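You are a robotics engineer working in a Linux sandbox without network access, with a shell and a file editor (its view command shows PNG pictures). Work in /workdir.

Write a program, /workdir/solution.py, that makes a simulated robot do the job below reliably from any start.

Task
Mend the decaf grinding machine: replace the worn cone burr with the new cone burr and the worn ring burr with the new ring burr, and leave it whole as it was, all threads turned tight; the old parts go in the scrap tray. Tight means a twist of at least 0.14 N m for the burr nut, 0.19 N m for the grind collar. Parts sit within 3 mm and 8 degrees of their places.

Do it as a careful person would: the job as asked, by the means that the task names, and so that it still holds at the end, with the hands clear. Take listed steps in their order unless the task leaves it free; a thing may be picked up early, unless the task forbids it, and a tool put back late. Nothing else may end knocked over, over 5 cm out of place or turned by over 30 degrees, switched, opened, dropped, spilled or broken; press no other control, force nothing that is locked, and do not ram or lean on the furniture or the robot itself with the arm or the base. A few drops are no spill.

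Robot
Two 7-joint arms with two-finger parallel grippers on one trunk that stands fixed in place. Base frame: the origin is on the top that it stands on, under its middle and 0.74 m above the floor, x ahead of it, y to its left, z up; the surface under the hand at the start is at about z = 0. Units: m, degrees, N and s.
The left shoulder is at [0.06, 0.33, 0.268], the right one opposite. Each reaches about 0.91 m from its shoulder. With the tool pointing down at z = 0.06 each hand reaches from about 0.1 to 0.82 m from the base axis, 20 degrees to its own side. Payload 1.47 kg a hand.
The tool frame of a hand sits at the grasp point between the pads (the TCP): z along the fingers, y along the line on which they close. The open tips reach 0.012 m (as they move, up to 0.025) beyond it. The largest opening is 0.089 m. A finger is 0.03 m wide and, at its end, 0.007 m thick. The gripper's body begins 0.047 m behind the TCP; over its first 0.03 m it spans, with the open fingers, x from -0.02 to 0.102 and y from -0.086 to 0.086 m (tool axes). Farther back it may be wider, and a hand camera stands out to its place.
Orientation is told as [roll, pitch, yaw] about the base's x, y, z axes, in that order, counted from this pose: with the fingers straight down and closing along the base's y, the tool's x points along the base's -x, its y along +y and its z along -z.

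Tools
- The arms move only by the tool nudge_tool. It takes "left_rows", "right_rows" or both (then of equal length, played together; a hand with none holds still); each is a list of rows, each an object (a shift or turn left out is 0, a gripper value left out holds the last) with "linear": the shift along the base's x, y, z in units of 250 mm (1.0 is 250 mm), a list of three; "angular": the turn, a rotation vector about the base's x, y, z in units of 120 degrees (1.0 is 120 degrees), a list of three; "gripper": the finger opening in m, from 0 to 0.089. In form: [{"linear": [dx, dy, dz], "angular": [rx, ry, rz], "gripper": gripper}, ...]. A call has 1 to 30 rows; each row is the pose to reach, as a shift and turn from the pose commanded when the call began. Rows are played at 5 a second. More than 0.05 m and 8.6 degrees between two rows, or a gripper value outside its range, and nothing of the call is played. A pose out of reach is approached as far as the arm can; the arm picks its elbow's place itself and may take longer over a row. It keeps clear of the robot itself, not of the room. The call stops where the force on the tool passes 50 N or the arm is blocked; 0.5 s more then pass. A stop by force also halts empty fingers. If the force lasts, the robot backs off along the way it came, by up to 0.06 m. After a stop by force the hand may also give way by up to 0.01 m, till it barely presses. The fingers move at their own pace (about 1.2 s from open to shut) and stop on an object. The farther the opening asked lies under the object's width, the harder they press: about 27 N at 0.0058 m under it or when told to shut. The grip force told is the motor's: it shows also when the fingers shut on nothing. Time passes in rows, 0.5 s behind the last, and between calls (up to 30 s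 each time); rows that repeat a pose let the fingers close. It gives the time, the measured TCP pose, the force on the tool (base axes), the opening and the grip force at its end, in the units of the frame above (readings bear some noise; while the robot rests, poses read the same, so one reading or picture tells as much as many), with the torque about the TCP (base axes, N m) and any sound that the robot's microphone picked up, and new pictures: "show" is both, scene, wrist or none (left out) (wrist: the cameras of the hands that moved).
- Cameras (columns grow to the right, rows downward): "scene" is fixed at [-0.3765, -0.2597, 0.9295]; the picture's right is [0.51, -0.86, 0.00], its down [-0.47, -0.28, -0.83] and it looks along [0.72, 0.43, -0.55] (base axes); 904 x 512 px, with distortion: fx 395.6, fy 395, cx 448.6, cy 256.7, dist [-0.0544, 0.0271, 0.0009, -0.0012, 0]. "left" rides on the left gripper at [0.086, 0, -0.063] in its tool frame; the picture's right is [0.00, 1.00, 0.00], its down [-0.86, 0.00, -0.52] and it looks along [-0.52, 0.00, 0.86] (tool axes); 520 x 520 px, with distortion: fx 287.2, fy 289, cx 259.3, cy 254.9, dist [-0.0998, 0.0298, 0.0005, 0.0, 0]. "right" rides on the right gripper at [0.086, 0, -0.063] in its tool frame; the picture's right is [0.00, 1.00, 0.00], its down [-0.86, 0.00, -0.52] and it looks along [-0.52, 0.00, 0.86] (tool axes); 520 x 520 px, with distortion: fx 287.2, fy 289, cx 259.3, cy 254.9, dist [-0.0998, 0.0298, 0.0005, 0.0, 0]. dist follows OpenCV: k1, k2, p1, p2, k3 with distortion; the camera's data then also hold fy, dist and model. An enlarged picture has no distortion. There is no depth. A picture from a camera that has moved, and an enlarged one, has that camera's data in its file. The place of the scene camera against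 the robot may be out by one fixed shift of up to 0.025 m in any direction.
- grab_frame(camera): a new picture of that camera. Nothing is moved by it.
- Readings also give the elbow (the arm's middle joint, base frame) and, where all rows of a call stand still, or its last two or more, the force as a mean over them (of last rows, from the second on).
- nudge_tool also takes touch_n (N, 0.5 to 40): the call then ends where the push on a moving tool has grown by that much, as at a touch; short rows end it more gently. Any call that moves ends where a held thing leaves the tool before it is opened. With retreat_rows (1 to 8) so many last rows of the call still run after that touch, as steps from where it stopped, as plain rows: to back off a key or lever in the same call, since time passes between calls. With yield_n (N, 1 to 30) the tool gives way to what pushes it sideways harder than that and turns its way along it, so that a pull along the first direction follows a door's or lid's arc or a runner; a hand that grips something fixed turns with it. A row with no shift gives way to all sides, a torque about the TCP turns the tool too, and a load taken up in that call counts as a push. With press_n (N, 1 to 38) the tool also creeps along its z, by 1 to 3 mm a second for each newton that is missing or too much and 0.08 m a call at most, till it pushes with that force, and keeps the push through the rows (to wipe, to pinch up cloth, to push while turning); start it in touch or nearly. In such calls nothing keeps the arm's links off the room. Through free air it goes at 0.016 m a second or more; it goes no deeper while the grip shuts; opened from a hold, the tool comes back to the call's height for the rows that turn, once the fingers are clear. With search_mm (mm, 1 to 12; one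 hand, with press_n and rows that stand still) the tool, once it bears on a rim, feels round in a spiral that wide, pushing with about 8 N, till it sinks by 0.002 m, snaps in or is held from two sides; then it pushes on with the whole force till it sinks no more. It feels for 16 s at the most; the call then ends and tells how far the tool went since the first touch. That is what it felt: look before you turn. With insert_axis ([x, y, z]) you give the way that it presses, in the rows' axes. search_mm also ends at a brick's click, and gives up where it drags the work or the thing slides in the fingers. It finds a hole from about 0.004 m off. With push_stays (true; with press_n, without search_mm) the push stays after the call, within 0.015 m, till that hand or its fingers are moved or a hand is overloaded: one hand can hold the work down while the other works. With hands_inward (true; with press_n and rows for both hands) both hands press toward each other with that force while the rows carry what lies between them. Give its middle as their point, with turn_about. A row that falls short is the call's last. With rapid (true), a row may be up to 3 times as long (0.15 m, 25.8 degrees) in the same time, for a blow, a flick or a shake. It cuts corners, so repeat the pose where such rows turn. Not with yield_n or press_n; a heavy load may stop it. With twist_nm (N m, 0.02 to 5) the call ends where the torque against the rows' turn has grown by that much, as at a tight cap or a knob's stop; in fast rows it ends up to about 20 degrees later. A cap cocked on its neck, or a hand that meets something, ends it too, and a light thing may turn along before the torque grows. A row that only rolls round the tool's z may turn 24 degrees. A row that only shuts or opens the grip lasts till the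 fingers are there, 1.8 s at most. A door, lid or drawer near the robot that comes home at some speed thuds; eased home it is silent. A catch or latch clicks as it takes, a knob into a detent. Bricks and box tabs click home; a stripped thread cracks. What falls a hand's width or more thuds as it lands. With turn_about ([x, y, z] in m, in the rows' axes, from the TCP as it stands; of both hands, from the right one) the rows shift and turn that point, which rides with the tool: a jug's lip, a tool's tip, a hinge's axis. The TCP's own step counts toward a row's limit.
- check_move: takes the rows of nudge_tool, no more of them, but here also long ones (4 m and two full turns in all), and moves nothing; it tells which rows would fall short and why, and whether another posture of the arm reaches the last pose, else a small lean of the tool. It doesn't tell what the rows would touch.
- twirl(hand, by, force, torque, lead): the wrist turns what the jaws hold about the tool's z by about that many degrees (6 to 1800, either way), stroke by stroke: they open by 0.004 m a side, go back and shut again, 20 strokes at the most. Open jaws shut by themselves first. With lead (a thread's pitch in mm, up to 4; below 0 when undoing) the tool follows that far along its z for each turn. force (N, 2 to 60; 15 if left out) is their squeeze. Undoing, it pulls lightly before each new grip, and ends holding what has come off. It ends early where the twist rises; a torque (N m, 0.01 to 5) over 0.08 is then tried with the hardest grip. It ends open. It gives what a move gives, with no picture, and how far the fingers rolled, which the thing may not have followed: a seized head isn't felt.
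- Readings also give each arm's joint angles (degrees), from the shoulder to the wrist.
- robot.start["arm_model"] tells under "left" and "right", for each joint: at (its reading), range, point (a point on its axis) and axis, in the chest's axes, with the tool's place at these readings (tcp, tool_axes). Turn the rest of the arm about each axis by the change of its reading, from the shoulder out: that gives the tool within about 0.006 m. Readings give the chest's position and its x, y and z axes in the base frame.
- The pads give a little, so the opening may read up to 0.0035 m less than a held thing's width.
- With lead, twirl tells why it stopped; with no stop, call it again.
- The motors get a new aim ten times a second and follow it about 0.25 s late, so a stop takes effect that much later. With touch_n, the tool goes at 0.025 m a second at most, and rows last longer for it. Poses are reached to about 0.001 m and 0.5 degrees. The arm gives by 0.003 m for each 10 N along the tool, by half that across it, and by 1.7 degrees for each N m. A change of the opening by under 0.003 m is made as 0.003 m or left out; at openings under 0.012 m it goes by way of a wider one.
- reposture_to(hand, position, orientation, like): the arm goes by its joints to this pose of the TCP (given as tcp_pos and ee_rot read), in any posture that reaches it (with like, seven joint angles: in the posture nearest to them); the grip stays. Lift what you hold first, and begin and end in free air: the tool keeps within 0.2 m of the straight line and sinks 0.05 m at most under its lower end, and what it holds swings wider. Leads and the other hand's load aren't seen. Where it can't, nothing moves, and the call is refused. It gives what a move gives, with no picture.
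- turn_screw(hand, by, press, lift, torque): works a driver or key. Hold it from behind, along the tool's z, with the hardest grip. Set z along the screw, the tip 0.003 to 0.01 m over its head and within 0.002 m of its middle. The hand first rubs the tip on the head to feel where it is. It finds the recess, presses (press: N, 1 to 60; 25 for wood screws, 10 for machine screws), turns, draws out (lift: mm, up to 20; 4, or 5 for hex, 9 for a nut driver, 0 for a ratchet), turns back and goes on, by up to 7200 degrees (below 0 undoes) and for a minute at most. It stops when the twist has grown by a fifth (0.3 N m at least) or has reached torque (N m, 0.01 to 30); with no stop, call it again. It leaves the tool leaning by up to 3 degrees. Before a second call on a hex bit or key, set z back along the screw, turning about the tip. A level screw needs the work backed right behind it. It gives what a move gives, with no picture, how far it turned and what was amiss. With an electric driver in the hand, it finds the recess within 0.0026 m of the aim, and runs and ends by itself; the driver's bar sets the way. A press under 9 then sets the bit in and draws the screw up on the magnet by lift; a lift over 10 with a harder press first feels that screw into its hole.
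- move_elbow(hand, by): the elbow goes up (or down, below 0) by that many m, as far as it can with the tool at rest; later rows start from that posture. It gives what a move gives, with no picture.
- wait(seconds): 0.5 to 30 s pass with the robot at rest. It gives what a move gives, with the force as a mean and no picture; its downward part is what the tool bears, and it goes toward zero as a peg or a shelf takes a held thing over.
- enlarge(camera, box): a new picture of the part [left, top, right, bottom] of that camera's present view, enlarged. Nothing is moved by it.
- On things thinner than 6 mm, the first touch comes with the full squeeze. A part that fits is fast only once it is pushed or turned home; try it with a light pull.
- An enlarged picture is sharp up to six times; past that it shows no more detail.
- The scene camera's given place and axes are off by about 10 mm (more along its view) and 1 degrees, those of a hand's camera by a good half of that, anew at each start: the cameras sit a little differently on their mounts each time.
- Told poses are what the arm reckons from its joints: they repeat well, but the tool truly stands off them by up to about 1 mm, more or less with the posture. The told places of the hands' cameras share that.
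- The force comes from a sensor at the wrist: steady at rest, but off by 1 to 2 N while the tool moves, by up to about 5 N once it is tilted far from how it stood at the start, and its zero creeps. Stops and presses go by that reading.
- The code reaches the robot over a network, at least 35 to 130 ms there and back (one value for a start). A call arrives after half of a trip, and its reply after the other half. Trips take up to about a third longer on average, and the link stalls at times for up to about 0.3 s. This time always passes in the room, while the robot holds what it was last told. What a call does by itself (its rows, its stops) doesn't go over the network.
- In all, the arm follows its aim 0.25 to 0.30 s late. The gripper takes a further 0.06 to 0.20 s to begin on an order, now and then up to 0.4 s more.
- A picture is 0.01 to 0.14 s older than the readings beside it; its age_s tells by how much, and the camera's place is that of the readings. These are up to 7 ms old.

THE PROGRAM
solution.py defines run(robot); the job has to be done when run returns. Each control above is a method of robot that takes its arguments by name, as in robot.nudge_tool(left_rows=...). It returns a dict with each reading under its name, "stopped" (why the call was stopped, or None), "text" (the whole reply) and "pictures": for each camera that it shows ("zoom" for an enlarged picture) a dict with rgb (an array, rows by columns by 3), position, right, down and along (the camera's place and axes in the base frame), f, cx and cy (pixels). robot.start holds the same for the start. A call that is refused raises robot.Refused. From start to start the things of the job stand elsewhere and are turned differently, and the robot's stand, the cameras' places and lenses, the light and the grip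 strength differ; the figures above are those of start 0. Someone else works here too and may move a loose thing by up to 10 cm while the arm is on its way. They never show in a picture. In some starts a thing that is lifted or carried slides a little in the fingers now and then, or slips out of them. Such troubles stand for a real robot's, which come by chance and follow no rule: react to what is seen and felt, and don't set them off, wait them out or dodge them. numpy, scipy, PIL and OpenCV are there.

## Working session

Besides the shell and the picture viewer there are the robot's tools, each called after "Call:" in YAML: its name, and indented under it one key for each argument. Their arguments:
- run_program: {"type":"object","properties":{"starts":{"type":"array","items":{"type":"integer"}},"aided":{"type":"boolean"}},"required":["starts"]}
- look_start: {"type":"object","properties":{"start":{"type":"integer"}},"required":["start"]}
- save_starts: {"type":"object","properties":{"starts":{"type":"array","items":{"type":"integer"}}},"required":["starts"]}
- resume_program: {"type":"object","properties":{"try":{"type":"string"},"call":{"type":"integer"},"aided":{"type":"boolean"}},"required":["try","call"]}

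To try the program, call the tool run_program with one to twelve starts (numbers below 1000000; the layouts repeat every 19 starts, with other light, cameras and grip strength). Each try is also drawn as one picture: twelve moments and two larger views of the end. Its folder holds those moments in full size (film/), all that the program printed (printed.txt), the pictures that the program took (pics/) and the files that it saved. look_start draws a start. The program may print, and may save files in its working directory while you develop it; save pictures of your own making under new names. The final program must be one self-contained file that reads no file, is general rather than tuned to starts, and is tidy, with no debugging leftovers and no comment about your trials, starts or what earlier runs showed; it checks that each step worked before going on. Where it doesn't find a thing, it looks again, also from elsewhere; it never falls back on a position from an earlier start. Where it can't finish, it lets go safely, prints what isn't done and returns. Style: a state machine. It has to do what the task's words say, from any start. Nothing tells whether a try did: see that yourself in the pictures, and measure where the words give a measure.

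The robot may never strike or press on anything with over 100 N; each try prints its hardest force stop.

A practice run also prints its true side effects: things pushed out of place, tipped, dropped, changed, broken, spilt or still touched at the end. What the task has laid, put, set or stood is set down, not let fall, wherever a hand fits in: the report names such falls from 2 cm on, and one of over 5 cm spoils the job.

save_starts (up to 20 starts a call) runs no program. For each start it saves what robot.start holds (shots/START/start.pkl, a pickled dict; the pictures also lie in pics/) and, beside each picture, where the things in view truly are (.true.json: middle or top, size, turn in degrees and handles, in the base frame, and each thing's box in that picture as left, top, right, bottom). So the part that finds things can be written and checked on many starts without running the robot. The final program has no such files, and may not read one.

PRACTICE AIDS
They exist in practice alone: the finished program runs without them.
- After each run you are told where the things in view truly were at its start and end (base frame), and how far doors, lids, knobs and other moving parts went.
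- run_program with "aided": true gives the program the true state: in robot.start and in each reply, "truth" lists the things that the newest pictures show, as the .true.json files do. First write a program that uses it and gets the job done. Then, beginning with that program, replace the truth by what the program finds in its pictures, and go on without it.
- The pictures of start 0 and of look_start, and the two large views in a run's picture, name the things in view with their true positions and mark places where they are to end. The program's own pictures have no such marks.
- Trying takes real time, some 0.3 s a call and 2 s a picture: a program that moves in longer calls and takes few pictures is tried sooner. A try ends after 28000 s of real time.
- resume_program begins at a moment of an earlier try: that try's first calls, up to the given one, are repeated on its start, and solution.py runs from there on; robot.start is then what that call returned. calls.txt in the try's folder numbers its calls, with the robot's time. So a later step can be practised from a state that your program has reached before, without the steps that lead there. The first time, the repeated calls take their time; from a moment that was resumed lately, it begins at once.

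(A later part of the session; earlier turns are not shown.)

```bash
cd /workdir; for d in runs/01[89]* runs/02*; do echo "== $d"; grep -v 'as was asked' $d/log.txt | sed 's/ r=.*g=/ g=/; s/the commanded.*//; s/   T //; s/\.//g' | uniq | cut -c1-130 | tr -s ' ' | tr '\n' '|'; echo; done
```

```text
== runs/018_start0
new cone burr [0301, 038, 0018] -870 0 [0006, 003]|new ring burr [0304, 0312, 0017] -870 0 [0006, 0028]|hopper lid [0295, 0055, 0233] -420 0 [022, 0246]|spares tray [0303, 0342, 0008] -870 0 [00, 0016]|scrap tray [0302, -0285, 0013] -790 0 [00, 0026]| cone [ -0 -0 -29] 0| cone [ 0 -1 -29] 0| cone [ 0 -1 -30] 0| cone [ -0 -1 -29] 0| ring [ 1 -0 -24] 0| ring [ 1 0 -24] 0| ring [ 1 -0 -24] 0| cone [ -1 -0 -29] 0| cone [ -0 0 -29] 0| cone [ -1 -1 -29] 0| ring [ 0 0 -24] 0| ring [ 0 0 -23] 0| ring [ -0 0 -23] 0| ring [ 0 -0 -23] 0| cone [ 0 -0 -29] 0| cone [ 1 0 -29] 0| cone [ 0 0 -29] 0| cone [ 0 -1 -29] 0| ring [ -0 0 -24] 0| ring [ 1 0 -24] 0| ring [ 0 -0 -23] 0| ring [ 1 0 -24] 0|new cone burr [0302, 0379, 0018] -870 0 [0006, 003]|new ring burr [0305, 0312, 0017] -870 0 [0006, 0028]|hopper lid [0295, 0055, 0233] -420 0 [022, 0246]|spares tray [0303, 0342, 0008] -870 0 [00, 0016]|scrap tray [0302, -0285, 0013] -790 0 [00, 0026]|
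== runs/018_start1
go r p=3080 -1517 4295 g=00888/01 head pan, tilt: [112, 631]|go r p=2998 -3507 4197 g=00888/00 head pan, tilt: [112, 631]|go l p=3826 4511 4792 g=00888/01 head pan, tilt: [112, 631]|go l p=3010 3252 4646 g=00888/01 head pan, tilt: [112, 631]|go l p=2200 1993 4495 g=00888/00 head pan, tilt: [112, 631]|go l p=2198 3501 2995 g=00888/01 head pan, tilt: [112, 631]|new cone burr [0301, 0508, 0018] -900 0 [0006, 003]|new ring burr [0301, 044, 0017] -900 0 [0006, 0028]|hopper lid [024, 0195, 0233] -1030 0 [022, 0246]|spares tray [0301, 047, 0008] -900 0 [00, 0016]|scrap tray [0301, -02, 0013] -840 0 [00, 0026]|go l p=3010 5078 1182 g=00452/00 head pan, tilt: [112, 631]|go l p=3006 5080 470 g=00452/01 head pan, tilt: [112, 631]|go l p=3005 5079 470 g=00208/280 head pan, tilt: [112, 631]|go l p=3005 5078 2982 g=00208/279 head pan, tilt: [112, 631]| cone [ 1 0 -29] 0|go l p=3011 3079 2977 g=00208/283 head pan, tilt: [112, 631]| cone [ -0 0 -29] 0|go l p=3009 5083 2975 g=00208/277 head pan, tilt: [112, 631]| cone [ 0 1 -28] 0|go l p=3004 5079 584 g=00208/278 head pan, tilt: [112, 631]| cone [ 1 0 -29] 0|go l p=3012 5082 471 g=00452/01 head pan, tilt: [112, 631]|go l p=3004 5075 1180 g=00452/00 head pan, tilt: [112, 631]|go l p=3010 4392 1167 g=007/01 head pan, tilt: [112, 631]|go l p=3006 4400 408 g=007/01 head pan, tilt: [112, 631]|go l p=3007 4399 410 g=00476/280 head pan, tilt: [112, 631]|go l p=3005 4399 2974 g=00476/272 head pan, tilt: [112, 631]| ring [ -1 0 -23] 0|go l p=3007 2395 2963 g=00476/272 head pan, tilt: [112, 631]| ring [ -1 1 -23] 0|go l p=3012 4404 2974 g=00476/271 head pan, tilt: [112, 631]| ring [ -0 1 -23] 0|go l p=3005 4398 528 g=00476/270 head pan, tilt: [112, 631]| ring [ 1 0 -24] 0|go l p=3009 4399 409 g=007/00 head pan, tilt: [112, 631]|go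 l p=3002 4395 1168 g=007/01 head pan, tilt: [112, 631]|go l p=3012 5072 1182 g=00452/00 head pan, tilt: [112, 631]|go l p=3013 5067 468 g=00448/01 head pan, tilt: [112, 631]|go l p=3013 5068 469 g=00208/278 head pan, tilt: [112, 631]|go l p=3012 5083 2976 g=00208/278 head pan, tilt: [112, 631]| cone [ -0 1 -29] 0|go l p=3006 3070 2971 g=00208/279 head pan, tilt: [112, 631]| cone [ -1 0 -28] 0|go l p=3012 5072 2974 g=00208/279 head pan, tilt: [112, 631]| cone [ -0 1 -28] 0|go l p=3012 5073 592 g=00208/275 head pan, tilt: [112, 631]| cone [ -0 1 -29] 0|go l p=3018 5069 467 g=00452/00 head pan, tilt: [112, 631]|go l p=2995 5082 1176 g=00452/00 head pan, tilt: [112, 631]|go l p=2996 4404 1167 g=007/00 head pan, tilt: [112, 631]|go l p=2998 4404 407 g=007/00 head pan, tilt: [112, 631]|go l p=3001 4404 410 g=00476/276 head pan, tilt: [112, 631]|go l p=2999 4415 2966 g=00476/273 head pan, tilt: [112, 631]| ring [ 0 1 -24] 0|go l p=2997 2410 2966 g=00476/274 head pan, tilt: [112, 631]| ring [ 0 0 -24] 0|go l p=3001 4404 2970 g=00476/275 head pan, tilt: [112, 631]| ring [ 1 1 -24] 0|go l p=3001 4407 531 g=00476/270 head pan, tilt: [112, 631]| ring [ 1 0 -24] 0|go l p=3005 4406 409 g=007/00 head pan, tilt: [112, 631]|go l p=3008 4400 1170 g=007/00 head pan, tilt: [112, 631]|go l p=3019 5068 1175 g=00452/01 head pan, tilt: [112, 631]|go l p=3022 5071 467 g=00452/01 head pan, tilt: [112, 631]|go l p=3021 5070 472 g=00208/283 head pan, tilt: [112, 631]|go l p=3016 5067 2977 g=00208/280 head pan, tilt: [112, 631]| cone [ -1 0 -30] 0|go l p=3024 3079 2981 g=00208/279 head pan, tilt: [112, 631]| cone [ -1 0 -29] 0|go l p=3022 5069 2977 g=00208/282 head pan, tilt: [112, 631]| cone [ -1 0 -29] 0|go l p=3012 5067 586 g=00208/279 head pan, tilt: [112, 631]| cone [ -0 0 -30] 0|go l p=3019 5066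 471 g=00452/01 head pan, tilt: [112, 631]|go l p=3020 5070 1187 g=00452/02 head pan, tilt: [112, 631]|go l p=3014 4422 1174 g=007/01 head pan, tilt: [112, 631]|go l p=3006 4423 407 g=007/00 head pan, tilt: [112, 631]|go l p=3006 4423 408 g=00476/268 head pan, tilt: [112, 631]|go l p=3007 4420 2968 g=00476/270 head pan, tilt: [112, 631]| ring [ 0 0 -24] 0|go l p=3005 2411 2977 g=00476/272 head pan, tilt: [112, 631]| ring [ 1 -0 -24] 0|go l p=3007 4410 2969 g=00476/276 head pan, tilt: [112, 631]| ring [ 0 0 -24] 0|go l p=3003 4414 526 g=00476/271 head pan, tilt: [112, 631]| ring [ 1 -0 -24] 0|go l p=3009 4412 408 g=007/00 head pan, tilt: [112, 631]|go l p=3012 4406 1169 g=007/00 head pan, tilt: [112, 631]|go l p=2195 3002 3000 g=007/01 head pan, tilt: [112, 631]|new cone burr [0302, 0507, 0018] -900 0 [0006, 003]|new ring burr [0301, 0441, 0017] -900 0 [0006, 0028]|hopper lid [024, 0195, 0233] -1030 0 [022, 0246]|spares tray [0301, 0471, 0008] -900 0 [00, 0016]|scrap tray [0301, -02, 0013] -840 0 [00, 0026]|
== runs/018_start2
go r p=3454 -1774 4252 g=00888/00 head pan, tilt: [19, 659]|go r p=2997 -3501 4199 g=00888/02 head pan, tilt: [19, 659]|go l p=4162 4784 4803 g=00888/01 head pan, tilt: [19, 659]|go l p=3178 3390 4648 g=00888/01 head pan, tilt: [19, 659]|go l p=2201 1995 4499 g=00888/00 head pan, tilt: [19, 659]|go l p=2196 3491 2996 g=00888/00 head pan, tilt: [19, 659]|new cone burr [0251, 0408, 0018] -900 0 [0006, 003]|new ring burr [0251, 034, 0017] -900 0 [0006, 0028]|hopper lid [0216, 0134, 0233] -510 0 [022, 0246]|spares tray [0251, 037, 0008] -900 0 [00, 0016]|scrap tray [0251, -031, 0013] -900 0 [00, 0026]|go l p=2513 4076 1188 g=00451/01 head pan, tilt: [19, 659]|go l p=2508 4076 470 g=00451/00 head pan, tilt: [19, 659]|go l p=2507 4076 469 g=00209/275 head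 pan, tilt: [19, 659]|go l p=2510 4077 2987 g=00209/276 head pan, tilt: [19, 659]| cone [ 0 0 -29] 0|go l p=2509 2075 2978 g=00209/275 head pan, tilt: [19, 659]| cone [ 0 1 -29] 0|go l p=2510 4079 2978 g=00209/277 head pan, tilt: [19, 659]| cone [ 0 0 -29] 0|go l p=2505 4077 591 g=00209/280 head pan, tilt: [19, 659]| cone [ 1 0 -29] 0|go l p=2511 4075 467 g=00451/01 head pan, tilt: [19, 659]|go l p=2510 4086 1184 g=00451/00 head pan, tilt: [19, 659]|go l p=2508 3405 1171 g=00701/00 head pan, tilt: [19, 659]|go l p=2504 3400 412 g=00701/01 head pan, tilt: [19, 659]|go l p=2504 3402 411 g=00475/270 head pan, tilt: [19, 659]|go l p=2507 3402 2975 g=00475/274 head pan, tilt: [19, 659]| ring [ 0 -0 -23] 0|go l p=2510 1395 2972 g=00475/273 head pan, tilt: [19, 659]| ring [ 1 1 -24] 0|go l p=2504 3411 2971 g=00475/278 head pan, tilt: [19, 659]| ring [ 1 -0 -24] 0|go l p=2506 3393 529 g=00475/276 head pan, tilt: [19, 659]| ring [ 0 -0 -24] 0|go l p=2507 3408 408 g=00701/00 head pan, tilt: [19, 659]|go l p=2516 3394 1171 g=00701/01 head pan, tilt: [19, 659]|go l p=2512 4080 1177 g=00451/02 head pan, tilt: [19, 659]|go l p=2511 4074 466 g=00449/01 head pan, tilt: [19, 659]|go l p=2511 4072 472 g=00209/281 head pan, tilt: [19, 659]|go l p=2509 4075 2980 g=00209/279 head pan, tilt: [19, 659]| cone [ 0 1 -29] 0|go l p=2512 2073 2981 g=00209/277 head pan, tilt: [19, 659]| cone [ 1 -0 -29] 0|go l p=2508 4085 2980 g=00209/277 head pan, tilt: [19, 659]| cone [ 0 -1 -29] 0|go l p=2512 4080 588 g=00209/285 head pan, tilt: [19, 659]| cone [ -0 0 -29] 0|go l p=2515 4071 470 g=00451/01 head pan, tilt: [19, 659]|go l p=2510 4073 1176 g=00451/00 head pan, tilt: [19, 659]|go l p=2499 3400 1170 g=00701/02 head pan, tilt: [19, 659]|go l p=2502 3398 411 g=00701/00 head pan, tilt: [19, 659]|go l p=2504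 3400 410 g=00475/266 head pan, tilt: [19, 659]|go l p=2504 3404 2970 g=00475/274 head pan, tilt: [19, 659]| ring [ 2 -0 -24] 0|go l p=2504 1395 2969 g=00475/275 head pan, tilt: [19, 659]| ring [ 2 1 -24] 0|go l p=2501 3406 2964 g=00475/272 head pan, tilt: [19, 659]| ring [ 2 -1 -23] 0|go l p=2498 3402 528 g=00475/269 head pan, tilt: [19, 659]| ring [ 1 -0 -24] 0|go l p=2509 3407 409 g=00701/01 head pan, tilt: [19, 659]|go l p=2511 3411 1168 g=00701/01 head pan, tilt: [19, 659]|go l p=2511 4078 1180 g=00451/01 head pan, tilt: [19, 659]|go l p=2510 4076 470 g=00451/01 head pan, tilt: [19, 659]|go l p=2520 4077 471 g=00209/276 head pan, tilt: [19, 659]|go l p=2514 4072 2981 g=00209/283 head pan, tilt: [19, 659]| cone [ -0 -0 -29] 0|go l p=2520 2065 2983 g=00209/277 head pan, tilt: [19, 659]| cone [ 0 1 -29] 0|go l p=2515 4083 2975 g=00209/287 head pan, tilt: [19, 659]| cone [ -1 -0 -29] 0|go l p=2511 4075 586 g=00209/281 head pan, tilt: [19, 659]| cone [ -0 1 -29] 0|go l p=2517 4077 473 g=00451/00 head pan, tilt: [19, 659]|go l p=2518 4082 1182 g=00451/01 head pan, tilt: [19, 659]|go l p=2514 3413 1171 g=00701/00 head pan, tilt: [19, 659]|go l p=2516 3413 410 g=00701/00 head pan, tilt: [19, 659]|go l p=2515 3414 407 g=00475/268 head pan, tilt: [19, 659]|go l p=2521 3407 2973 g=00475/273 head pan, tilt: [19, 659]| ring [ 1 0 -23] 0|go l p=2522 1402 2968 g=00475/280 head pan, tilt: [19, 659]| ring [ 1 -0 -24] 0|go l p=2518 3411 2962 g=00475/277 head pan, tilt: [19, 659]| ring [ 0 -0 -24] 0|go l p=2515 3407 534 g=00475/277 head pan, tilt: [19, 659]| ring [ 1 0 -24] 0|go l p=2519 3414 408 g=00701/00 head pan, tilt: [19, 659]|go l p=2526 3400 1171 g=00701/02 head pan, tilt: [19, 659]|go l p=2193 2995 3001 g=00701/00 head pan, tilt: [19, 659]|new cone burr [0251, 0408, 0018] -900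 0 [0006, 003]|new ring burr [0252, 0341, 0017] -900 0 [0006, 0028]|hopper lid [0216, 0134, 0233] -510 0 [022, 0246]|spares tray [0251, 037, 0008] -900 0 [00, 0016]|scrap tray [0251, -031, 0013] -900 0 [00, 0026]|
== runs/018_start3
new cone burr [0301, 0408, 0018] -900 0 [0006, 003]|new ring burr [0301, 034, 0017] -900 0 [0006, 0028]|hopper lid [0234, 0157, 0233] -960 0 [022, 0246]|spares tray [0301, 037, 0008] -900 0 [00, 0016]|scrap tray [0304, -0335, 0013] -950 0 [00, 0026]| cone [ -1 0 -29] 0| cone [ -1 0 -28] 0| cone [ -1 -0 -28] 0| cone [ -1 0 -29] 0| ring [ 0 -0 -25] 0| ring [ -0 -0 -25] 0| ring [ 0 0 -24] 0| ring [ 1 1 -25] 0| cone [ 0 0 -28] 0| cone [ -0 0 -29] 0| cone [ 0 0 -29] 0| cone [ 0 0 -28] 0| ring [ 0 -0 -24] 0| ring [ 0 0 -23] 0| ring [ 0 0 -24] 0| cone [ 1 -0 -29] 0| cone [ 0 0 -29] 0| cone [ 1 -0 -29] 0| ring [ -1 0 -25] 0| ring [ 1 0 -24] 0| ring [ 0 0 -24] 0| ring [ 0 -1 -24] 0|new cone burr [0302, 0407, 0018] -900 0 [0006, 003]|new ring burr [0302, 0342, 0017] -900 0 [0006, 0028]|hopper lid [0234, 0157, 0233] -960 0 [022, 0246]|spares tray [0301, 037, 0008] -900 0 [00, 0016]|scrap tray [0304, -0335, 0013] -950 0 [00, 0026]|
== runs/018_start4
go r p=3442 -1983 4370 g=00889/01 head pan, tilt: [13, 650]|go r p=2997 -3505 4201 g=00889/00 head pan, tilt: [13, 650]|go l p=2878 2656 4794 g=00889/00 head pan, tilt: [13, 650]|go l p=2541 2329 4651 g=00889/00 head pan, tilt: [13, 650]|go l p=2204 1999 4499 g=00889/00 head pan, tilt: [13, 650]|go l p=2195 3500 2991 g=00889/00 head pan, tilt: [13, 650]|new cone burr [0301, 0458, 0018] -900 0 [0006, 003]|new ring burr [0301, 039, 0017] -900 0 [0006, 0028]|hopper lid [0236, 0082, 0233] -1260 0 [022, 0246]|spares tray [0301, 042, 0008] -900 0 [00, 0016]|scrap tray [0301, -0242, 0013] -1040 0 [00, 0026]|go l p=3009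 4582 1173 g=00454/01 head pan, tilt: [13, 650]|go l p=3001 4580 467 g=00454/00 head pan, tilt: [13, 650]|go l p=3008 4583 468 g=00209/266 head pan, tilt: [13, 650]|go l p=3011 4573 2976 g=00209/267 head pan, tilt: [13, 650]| cone [ -0 -0 -29] 0|go l p=3010 2583 2983 g=00209/270 head pan, tilt: [13, 650]| cone [ 0 1 -28] 0|go l p=3012 4579 2980 g=00209/270 head pan, tilt: [13, 650]| cone [ -0 0 -29] 0|go l p=3012 4574 585 g=00209/266 head pan, tilt: [13, 650]| cone [ -0 1 -29] 0|go l p=3015 4575 468 g=00454/01 head pan, tilt: [13, 650]|go l p=3003 4578 1182 g=00454/01 head pan, tilt: [13, 650]|go l p=3006 3902 1165 g=00706/01 head pan, tilt: [13, 650]|go l p=3008 3905 410 g=00698/01 head pan, tilt: [13, 650]|go l p=3008 3905 410 g=00475/266 head pan, tilt: [13, 650]|go l p=3007 3908 2972 g=00475/268 head pan, tilt: [13, 650]| ring [ 0 0 -24] 0|go l p=3009 1905 2968 g=00475/264 head pan, tilt: [13, 650]| ring [ 0 -1 -24] 0|go l p=3006 3898 2965 g=00475/261 head pan, tilt: [13, 650]| ring [ -1 0 -24] 0|go l p=3006 3901 529 g=00475/260 head pan, tilt: [13, 650]| ring [ 0 -0 -24] 0|go l p=3007 3903 411 g=00698/00 head pan, tilt: [13, 650]|go l p=3011 3897 1171 g=00698/02 head pan, tilt: [13, 650]|go l p=3023 4582 1178 g=00454/00 head pan, tilt: [13, 650]|go l p=3021 4579 465 g=00454/00 head pan, tilt: [13, 650]|go l p=3018 4577 474 g=00209/265 head pan, tilt: [13, 650]|go l p=3018 4590 2975 g=00209/268 head pan, tilt: [13, 650]| cone [ 0 0 -29] 0|go l p=3018 2579 2980 g=00209/268 head pan, tilt: [13, 650]| cone [ -1 0 -29] 0|go l p=3018 4581 2980 g=00209/272 head pan, tilt: [13, 650]| cone [ -1 -0 -29] 0|go l p=3014 4575 592 g=00209/263 head pan, tilt: [13, 650]| cone [ -0 1 -29] 0|go l p=3020 4578 472 g=00454/01 head pan, tilt: [13, 650]|go l p=3019 4585 1177 g=00454/01 head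 pan, tilt: [13, 650]|go l p=3010 3904 1160 g=00706/00 head pan, tilt: [13, 650]|go l p=3006 3906 403 g=00698/00 head pan, tilt: [13, 650]|go l p=3006 3907 404 g=00475/261 head pan, tilt: [13, 650]|go l p=3009 3906 2969 g=00475/260 head pan, tilt: [13, 650]| ring [ 0 0 -23] 0|go l p=3010 1897 2965 g=00475/264 head pan, tilt: [13, 650]| ring [ 0 0 -23] 0|go l p=3007 3910 2966 g=00475/260 head pan, tilt: [13, 650]| ring [ 0 0 -24] 0|go l p=3011 3905 526 g=00475/256 head pan, tilt: [13, 650]| ring [ -0 1 -24] 0|go l p=3014 3905 403 g=00698/00 head pan, tilt: [13, 650]|go l p=3010 3901 1168 g=00698/01 head pan, tilt: [13, 650]|go l p=3013 4585 1179 g=00454/00 head pan, tilt: [13, 650]|go l p=3020 4582 465 g=00454/00 head pan, tilt: [13, 650]|go l p=3019 4581 470 g=00209/269 head pan, tilt: [13, 650]|go l p=3013 4574 2982 g=00209/269 head pan, tilt: [13, 650]| cone [ -0 1 -29] 0|go l p=3016 2574 2980 g=00209/267 head pan, tilt: [13, 650]| cone [ 0 -0 -29] 0|go l p=3014 4584 2976 g=00209/273 head pan, tilt: [13, 650]| cone [ -0 -0 -29] 0|go l p=3011 4581 591 g=00209/270 head pan, tilt: [13, 650]| cone [ -0 -0 -29] 0|go l p=3018 4583 470 g=00454/00 head pan, tilt: [13, 650]|go l p=3023 4578 1179 g=00454/02 head pan, tilt: [13, 650]|go l p=3018 3901 1164 g=00698/01 head pan, tilt: [13, 650]|go l p=3020 3907 410 g=00698/01 head pan, tilt: [13, 650]|go l p=3021 3909 412 g=00475/261 head pan, tilt: [13, 650]|go l p=3019 3909 2975 g=00475/269 head pan, tilt: [13, 650]| ring [ 0 0 -24] 0|go l p=3019 1902 2974 g=00475/266 head pan, tilt: [13, 650]| ring [ 0 -0 -24] 0|go l p=3023 3912 2974 g=00475/268 head pan, tilt: [13, 650]| ring [ -0 -0 -24] 0|go l p=3011 3906 524 g=00475/267 head pan, tilt: [13, 650]| ring [ -0 0 -24] 0|go l p=3024 3908 410 g=00698/01 head pan, tilt: [13, 650]|go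 l p=3016 3907 1165 g=00698/01 head pan, tilt: [13, 650]|go l p=2186 3002 2998 g=00698/00 head pan, tilt: [13, 650]|new cone burr [0302, 0458, 0018] -900 0 [0006, 003]|new ring burr [0302, 0391, 0017] -900 0 [0006, 0028]|hopper lid [0236, 0082, 0233] -1260 0 [022, 0246]|spares tray [0301, 042, 0008] -900 0 [00, 0016]|scrap tray [0301, -0242, 0013] -1040 0 [00, 0026]|
== runs/018_start5
go r p=3302 -2499 4258 g=00888/00 head pan, tilt: [-147, 631]|go r p=2996 -3497 4195 g=00888/01 head pan, tilt: [-147, 631]|go l p=3827 841 4793 g=00888/01 head pan, tilt: [-147, 631]|go l p=3013 1412 4647 g=00888/00 head pan, tilt: [-147, 631]|go l p=2201 1992 4496 g=00888/01 head pan, tilt: [-147, 631]|go l p=2201 3500 2987 g=00888/01 head pan, tilt: [-147, 631]|new cone burr [0301, 0308, 0018] -900 0 [0006, 003]|new ring burr [0301, 024, 0017] -900 0 [0006, 0028]|hopper lid [0271, -0017, 0233] -1030 0 [022, 0246]|spares tray [0301, 027, 0008] -900 0 [00, 0016]|scrap tray [0302, -0333, 0013] -1240 0 [00, 0026]|go l p=3009 3073 1170 g=00452/01 head pan, tilt: [-147, 631]|go l p=3004 3082 464 g=00452/00 head pan, tilt: [-147, 631]|go l p=3013 3079 464 g=00209/277 head pan, tilt: [-147, 631]|go l p=3011 3074 2976 g=00209/281 head pan, tilt: [-147, 631]| cone [ -1 -0 -28] 0|go l p=3008 1073 2970 g=00209/279 head pan, tilt: [-147, 631]| cone [ -1 -0 -28] 0|go l p=3008 3083 2971 g=00209/280 head pan, tilt: [-147, 631]| cone [ -1 -0 -28] 0|go l p=3005 3082 588 g=00209/283 head pan, tilt: [-147, 631]| cone [ 1 -0 -29] 0|go l p=3012 3081 462 g=00452/00 head pan, tilt: [-147, 631]|go l p=3007 3076 1188 g=00452/02 head pan, tilt: [-147, 631]|go l p=3003 2393 1166 g=007/00 head pan, tilt: [-147, 631]|go l p=3006 2393 413 g=007/01 head pan, tilt: [-147, 631]|go l p=3007 2397 411 g=00476/272 head pan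, tilt: [-147, 631]|go l p=3002 2399 2972 g=00476/273 head pan, tilt: [-147, 631]| ring [ -0 0 -24] 0|go l p=3009 390 2976 g=00476/273 head pan, tilt: [-147, 631]| ring [ 0 0 -25] 0|go l p=3009 2399 2975 g=00476/269 head pan, tilt: [-147, 631]| ring [ 0 0 -24] 0|go l p=3007 2396 532 g=00476/271 head pan, tilt: [-147, 631]| ring [ 0 -1 -24] 0|go l p=3004 2401 412 g=007/00 head pan, tilt: [-147, 631]|go l p=3011 2400 1169 g=007/01 head pan, tilt: [-147, 631]|go l p=3012 3076 1180 g=00452/00 head pan, tilt: [-147, 631]|go l p=3016 3079 465 g=00452/00 head pan, tilt: [-147, 631]|go l p=3015 3079 465 g=00209/277 head pan, tilt: [-147, 631]|go l p=3010 3074 2974 g=00209/283 head pan, tilt: [-147, 631]| cone [ -1 -0 -28] 0|go l p=3014 1071 2980 g=00209/280 head pan, tilt: [-147, 631]| cone [ -1 -0 -29] 0|go l p=3011 3077 2979 g=00209/282 head pan, tilt: [-147, 631]| cone [ -0 0 -28] 0|go l p=3013 3078 588 g=00209/283 head pan, tilt: [-147, 631]| cone [ -0 0 -29] 0|go l p=3011 3079 466 g=00452/00 head pan, tilt: [-147, 631]|go l p=3011 3077 1179 g=00452/01 head pan, tilt: [-147, 631]|go l p=3009 2396 1170 g=007/00 head pan, tilt: [-147, 631]|go l p=3008 2394 406 g=007/01 head pan, tilt: [-147, 631]|go l p=3007 2394 408 g=00476/272 head pan, tilt: [-147, 631]|go l p=3013 2405 2971 g=00476/272 head pan, tilt: [-147, 631]| ring [ -0 -1 -24] 0|go l p=3016 390 2969 g=00476/274 head pan, tilt: [-147, 631]| ring [ -1 0 -24] 0|go l p=3009 2404 2966 g=00476/276 head pan, tilt: [-147, 631]| ring [ -1 -0 -24] 0|go l p=3014 2403 527 g=00476/273 head pan, tilt: [-147, 631]| ring [ -0 -0 -24] 0|go l p=3017 2396 408 g=007/01 head pan, tilt: [-147, 631]|go l p=2998 2403 1172 g=007/00 head pan, tilt: [-147, 631]|go l p=3000 3087 1185 g=00452/00 head pan, tilt: [-147, 631]|go l p=3002 3089 470 g=00452/00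 head pan, tilt: [-147, 631]|go l p=3000 3089 470 g=00209/284 head pan, tilt: [-147, 631]|go l p=3002 3085 2980 g=00209/278 head pan, tilt: [-147, 631]| cone [ 1 -1 -29] 0|go l p=3008 1076 2974 g=00209/280 head pan, tilt: [-147, 631]| cone [ 0 -1 -28] 0|go l p=3001 3082 2975 g=00209/282 head pan, tilt: [-147, 631]| cone [ 1 -0 -28] 0|go l p=2999 3081 583 g=00209/278 head pan, tilt: [-147, 631]| cone [ 1 -0 -29] 0|go l p=3005 3080 470 g=00452/01 head pan, tilt: [-147, 631]|go l p=3007 3077 1181 g=00452/00 head pan, tilt: [-147, 631]|go l p=3013 2399 1168 g=007/00 head pan, tilt: [-147, 631]|go l p=3017 2400 409 g=007/01 head pan, tilt: [-147, 631]|go l p=3016 2400 410 g=00476/277 head pan, tilt: [-147, 631]|go l p=3021 2406 2968 g=00476/275 head pan, tilt: [-147, 631]| ring [ -0 -1 -24] 0|go l p=3019 400 2971 g=00476/273 head pan, tilt: [-147, 631]| ring [ 0 0 -24] 0|go l p=3018 2404 2969 g=00476/269 head pan, tilt: [-147, 631]| ring [ 0 -0 -24] 0|go l p=3014 2403 531 g=00476/276 head pan, tilt: [-147, 631]| ring [ 1 -0 -24] 0|go l p=3021 2399 410 g=007/00 head pan, tilt: [-147, 631]|go l p=3017 2406 1173 g=007/00 head pan, tilt: [-147, 631]|go l p=2198 2999 3002 g=007/01 head pan, tilt: [-147, 631]|new cone burr [0301, 0308, 0018] -900 0 [0006, 003]|new ring burr [0302, 024, 0017] -900 0 [0006, 0028]|hopper lid [0271, -0017, 0233] -1030 0 [022, 0246]|spares tray [0301, 027, 0008] -900 0 [00, 0016]|scrap tray [0302, -0333, 0013] -1240 0 [00, 0026]|
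== runs/018_start6
go r p=3446 -1927 4391 g=00888/00 head pan, tilt: [114, 641]|go r p=3000 -3503 4198 g=00888/00 head pan, tilt: [114, 641]|go l p=3713 2777 4795 g=00888/01 head pan, tilt: [114, 641]|go l p=2952 2387 4649 g=00888/00 head pan, tilt: [114, 641]|go l p=2204 2000 4499 g=00888/00 head pan, tilt: [114, 641]|go l p=2201 3496 2999 g=00888/01 head pan, tilt: [114, 641]|new cone burr [0301, 0408, 0018] -900 0 [0006, 003]|new ring burr [0301, 034, 0017] -900 0 [0006, 0028]|hopper lid [0177, 0071, 0233] -810 0 [022, 0246]|spares tray [0301, 037, 0008] -900 0 [00, 0016]|scrap tray [0303, -0281, 0013] -790 0 [00, 0026]|go l p=3012 4081 1175 g=00449/00 head pan, tilt: [114, 641]|go l p=3005 4082 473 g=00449/00 head pan, tilt: [114, 641]|go l p=3007 4080 471 g=00207/276 head pan, tilt: [114, 641]|go l p=3008 4076 2985 g=00207/282 head pan, tilt: [114, 641]| cone [ -1 -1 -28] 0|go l p=3012 2071 2981 g=00207/279 head pan, tilt: [114, 641]| cone [ -0 -0 -29] 0|go l p=3012 4083 2979 g=00207/279 head pan, tilt: [114, 641]| cone [ -0 -0 -29] 0|go l p=3007 4073 587 g=00207/279 head pan, tilt: [114, 641]| cone [ 0 -0 -29] 0|go l p=3009 4076 472 g=00453/01 head pan, tilt: [114, 641]|go l p=3005 4085 1183 g=00453/01 head pan, tilt: [114, 641]|go l p=3005 3399 1166 g=00699/00 head pan, tilt: [114, 641]|go l p=3015 3407 411 g=00699/01 head pan, tilt: [114, 641]|go l p=3015 3406 408 g=00476/274 head pan, tilt: [114, 641]|go l p=3010 3398 2969 g=00476/277 head pan, tilt: [114, 641]| ring [ -1 -1 -24] 0|go l p=3012 1397 2965 g=00476/272 head pan, tilt: [114, 641]| ring [ -1 -1 -23] 0|go l p=3008 3404 2970 g=00476/277 head pan, tilt: [114, 641]| ring [ -1 -0 -24] 0|go l p=3012 3405 525 g=00476/271 head pan, tilt: [114, 641]| ring [ -0 -1 -23] 0|go l p=3013 3405 409 g=00699/00 head pan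, tilt: [114, 641]|go l p=2998 3396 1165 g=00699/01 head pan, tilt: [114, 641]|go l p=3006 4082 1177 g=00449/00 head pan, tilt: [114, 641]|go l p=3007 4077 467 g=00449/00 head pan, tilt: [114, 641]|go l p=3007 4077 468 g=00207/280 head pan, tilt: [114, 641]|go l p=3005 4074 2979 g=00207/280 head pan, tilt: [114, 641]| cone [ -1 -0 -29] 0|go l p=3003 2074 2980 g=00207/270 head pan, tilt: [114, 641]| cone [ -0 -0 -29] 0|go l p=3004 4085 2981 g=00207/278 head pan, tilt: [114, 641]| cone [ -0 -1 -29] 0|go l p=3000 4080 585 g=00207/275 head pan, tilt: [114, 641]| cone [ 0 0 -29] 0|go l p=3004 4074 469 g=00453/00 head pan, tilt: [114, 641]|go l p=3012 4084 1184 g=00453/00 head pan, tilt: [114, 641]|go l p=3006 3404 1167 g=00699/01 head pan, tilt: [114, 641]|go l p=3012 3400 406 g=00699/01 head pan, tilt: [114, 641]|go l p=3013 3399 408 g=00476/273 head pan, tilt: [114, 641]|go l p=3005 3397 2969 g=00476/272 head pan, tilt: [114, 641]| ring [ -1 -1 -24] 0|go l p=3009 1398 2971 g=00476/272 head pan, tilt: [114, 641]| ring [ -1 -1 -24] 0|go l p=3011 3406 2965 g=00476/274 head pan, tilt: [114, 641]| ring [ -0 -1 -23] 0|go l p=3011 3402 527 g=00476/281 head pan, tilt: [114, 641]| ring [ -0 -0 -24] 0|go l p=3015 3404 409 g=00699/01 head pan, tilt: [114, 641]|go l p=3003 3398 1167 g=00699/00 head pan, tilt: [114, 641]|go l p=3006 4071 1182 g=00453/01 head pan, tilt: [114, 641]|go l p=3006 4074 467 g=00453/02 head pan, tilt: [114, 641]|go l p=3006 4073 468 g=00207/277 head pan, tilt: [114, 641]|go l p=3005 4070 2975 g=00207/282 head pan, tilt: [114, 641]| cone [ -1 -1 -28] 0|go l p=3010 2065 2980 g=00207/280 head pan, tilt: [114, 641]| cone [ 0 -1 -29] 0|go l p=3007 4078 2978 g=00207/280 head pan, tilt: [114, 641]| cone [ 0 -1 -29] 0|go l p=3004 4070 592 g=00207/279 head pan, tilt: [114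, 641]| cone [ 1 0 -29] 0|go l p=3007 4070 467 g=00453/01 head pan, tilt: [114, 641]|go l p=3010 4069 1182 g=00453/00 head pan, tilt: [114, 641]|go l p=3002 3397 1170 g=00699/00 head pan, tilt: [114, 641]|go l p=3014 3399 413 g=00699/01 head pan, tilt: [114, 641]|go l p=3011 3407 414 g=00476/280 head pan, tilt: [114, 641]|go l p=3010 3401 2966 g=00476/274 head pan, tilt: [114, 641]| ring [ 0 -0 -24] 0|go l p=3012 1395 2966 g=00476/277 head pan, tilt: [114, 641]| ring [ -0 -1 -25] 0|go l p=3014 3405 2968 g=00476/271 head pan, tilt: [114, 641]| ring [ -0 -1 -24] 0|go l p=3009 3401 530 g=00476/273 head pan, tilt: [114, 641]| ring [ 0 -0 -24] 0|go l p=3011 3398 411 g=00699/00 head pan, tilt: [114, 641]|go l p=3011 3399 1172 g=00699/01 head pan, tilt: [114, 641]|go l p=2203 3004 3002 g=00699/00 head pan, tilt: [114, 641]|new cone burr [0301, 0407, 0018] -900 0 [0006, 003]|new ring burr [0301, 034, 0017] -900 0 [0006, 0028]|hopper lid [0177, 0071, 0233] -810 0 [022, 0246]|spares tray [0301, 037, 0008] -900 0 [00, 0016]|scrap tray [0303, -0281, 0013] -790 0 [00, 0026]|
== runs/018_start7
go r p=3420 -2115 4108 g=00888/01 head pan, tilt: [-87, 617]|go r p=3000 -3506 4200 g=00888/01 head pan, tilt: [-87, 617]|go l p=3268 2172 4798 g=00888/01 head pan, tilt: [-87, 617]|go l p=2729 2087 4643 g=00888/01 head pan, tilt: [-87, 617]|go l p=2201 2002 4497 g=00888/01 head pan, tilt: [-87, 617]|go l p=2195 3500 2997 g=00888/01 head pan, tilt: [-87, 617]|new cone burr [0251, 0358, 0018] -900 0 [0006, 003]|new ring burr [0251, 029, 0017] -900 0 [0006, 0028]|hopper lid [0285, 0089, 0233] -1060 0 [022, 0246]|spares tray [0251, 032, 0008] -900 0 [00, 0016]|scrap tray [0254, -0374, 0013] -980 0 [00, 0026]|go l p=2503 3582 1179 g=00448/00 head pan, tilt: [-87, 617]|go l p=2500 3580 473 g=00448/01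 head pan, tilt: [-87, 617]|go l p=2508 3576 471 g=00208/282 head pan, tilt: [-87, 617]|go l p=2506 3582 2982 g=00208/278 head pan, tilt: [-87, 617]| cone [ 0 -0 -29] 0|go l p=2508 1573 2982 g=00208/279 head pan, tilt: [-87, 617]| cone [ 0 -0 -29] 0|go l p=2504 3579 2974 g=00208/280 head pan, tilt: [-87, 617]| cone [ 1 0 -29] 0|go l p=2511 3575 590 g=00208/278 head pan, tilt: [-87, 617]| cone [ 1 1 -29] 0|go l p=2511 3582 469 g=00452/01 head pan, tilt: [-87, 617]|go l p=2506 3574 1176 g=00452/00 head pan, tilt: [-87, 617]|go l p=2505 2903 1167 g=007/01 head pan, tilt: [-87, 617]|go l p=2509 2901 408 g=007/00 head pan, tilt: [-87, 617]|go l p=2510 2901 410 g=00476/278 head pan, tilt: [-87, 617]|go l p=2509 2899 2975 g=00476/271 head pan, tilt: [-87, 617]| ring [ 0 0 -23] 0|go l p=2508 908 2973 g=00476/280 head pan, tilt: [-87, 617]| ring [ -1 -1 -24] 0|go l p=2515 2896 2978 g=00476/271 head pan, tilt: [-87, 617]| ring [ -1 -1 -24] 0|go l p=2515 2902 528 g=00476/277 head pan, tilt: [-87, 617]| ring [ 1 -0 -24] 0|go l p=2506 2897 410 g=007/01 head pan, tilt: [-87, 617]|go l p=2501 2896 1167 g=007/01 head pan, tilt: [-87, 617]|go l p=2512 3575 1177 g=00448/00 head pan, tilt: [-87, 617]|go l p=2507 3578 471 g=00448/00 head pan, tilt: [-87, 617]|go l p=2509 3577 472 g=00208/277 head pan, tilt: [-87, 617]|go l p=2508 3576 2986 g=00208/283 head pan, tilt: [-87, 617]| cone [ 1 -1 -29] 0|go l p=2509 1574 2974 g=00208/279 head pan, tilt: [-87, 617]| cone [ 0 -0 -29] 0|go l p=2508 3579 2976 g=00208/278 head pan, tilt: [-87, 617]| cone [ 1 0 -29] 0|go l p=2503 3568 590 g=00208/276 head pan, tilt: [-87, 617]| cone [ 1 0 -29] 0|go l p=2511 3579 472 g=00452/01 head pan, tilt: [-87, 617]|go l p=2523 3580 1176 g=00452/01 head pan, tilt: [-87, 617]|go l p=2519 2899 1169 g=007/00 head pan,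 tilt: [-87, 617]|go l p=2520 2903 405 g=007/00 head pan, tilt: [-87, 617]|go l p=2520 2904 404 g=00476/268 head pan, tilt: [-87, 617]|go l p=2522 2904 2965 g=00476/274 head pan, tilt: [-87, 617]| ring [ -0 -0 -23] 0|go l p=2513 900 2970 g=00476/270 head pan, tilt: [-87, 617]| ring [ -0 0 -24] 0|go l p=2521 2911 2967 g=00476/275 head pan, tilt: [-87, 617]| ring [ -0 -0 -24] 0|go l p=2510 2904 525 g=00476/274 head pan, tilt: [-87, 617]| ring [ 0 1 -23] 0|go l p=2520 2911 407 g=007/01 head pan, tilt: [-87, 617]|go l p=2517 2907 1165 g=007/02 head pan, tilt: [-87, 617]|go l p=2518 3579 1176 g=00452/01 head pan, tilt: [-87, 617]|go l p=2517 3571 465 g=00448/01 head pan, tilt: [-87, 617]|go l p=2518 3571 467 g=00208/282 head pan, tilt: [-87, 617]|go l p=2522 3570 2979 g=00208/280 head pan, tilt: [-87, 617]| cone [ -0 0 -28] 0|go l p=2521 1573 2977 g=00208/281 head pan, tilt: [-87, 617]| cone [ -0 -0 -29] 0|go l p=2523 3581 2971 g=00208/276 head pan, tilt: [-87, 617]| cone [ -0 -0 -28] 0|go l p=2517 3566 587 g=00208/276 head pan, tilt: [-87, 617]| cone [ 0 0 -29] 0|go l p=2521 3577 467 g=00452/01 head pan, tilt: [-87, 617]|go l p=2516 3581 1179 g=00452/00 head pan, tilt: [-87, 617]|go l p=2516 2906 1173 g=007/01 head pan, tilt: [-87, 617]|go l p=2516 2913 411 g=007/00 head pan, tilt: [-87, 617]|go l p=2519 2912 409 g=00476/272 head pan, tilt: [-87, 617]|go l p=2517 2909 2973 g=00476/273 head pan, tilt: [-87, 617]| ring [ -1 0 -23] 0|go l p=2517 904 2975 g=00476/273 head pan, tilt: [-87, 617]| ring [ -1 -0 -23] 0|go l p=2516 2907 2967 g=00476/275 head pan, tilt: [-87, 617]| ring [ -1 -1 -24] 0|go l p=2514 2907 532 g=00476/271 head pan, tilt: [-87, 617]| ring [ -0 0 -24] 0|go l p=2518 2906 407 g=007/01 head pan, tilt: [-87, 617]|go l p=2516 2916 1175 g=007/00 head pan, tilt: [-87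, 617]|go l p=2197 3000 3001 g=007/00 head pan, tilt: [-87, 617]|new cone burr [0252, 0358, 0018] -900 0 [0006, 003]|new ring burr [0252, 0291, 0017] -900 0 [0006, 0028]|hopper lid [0285, 0089, 0233] -1060 0 [022, 0246]|spares tray [0251, 032, 0008] -900 0 [00, 0016]|scrap tray [0254, -0374, 0013] -980 0 [00, 0026]|
== runs/02*
grep: runs/02*/log.txt: No such file or directory
```

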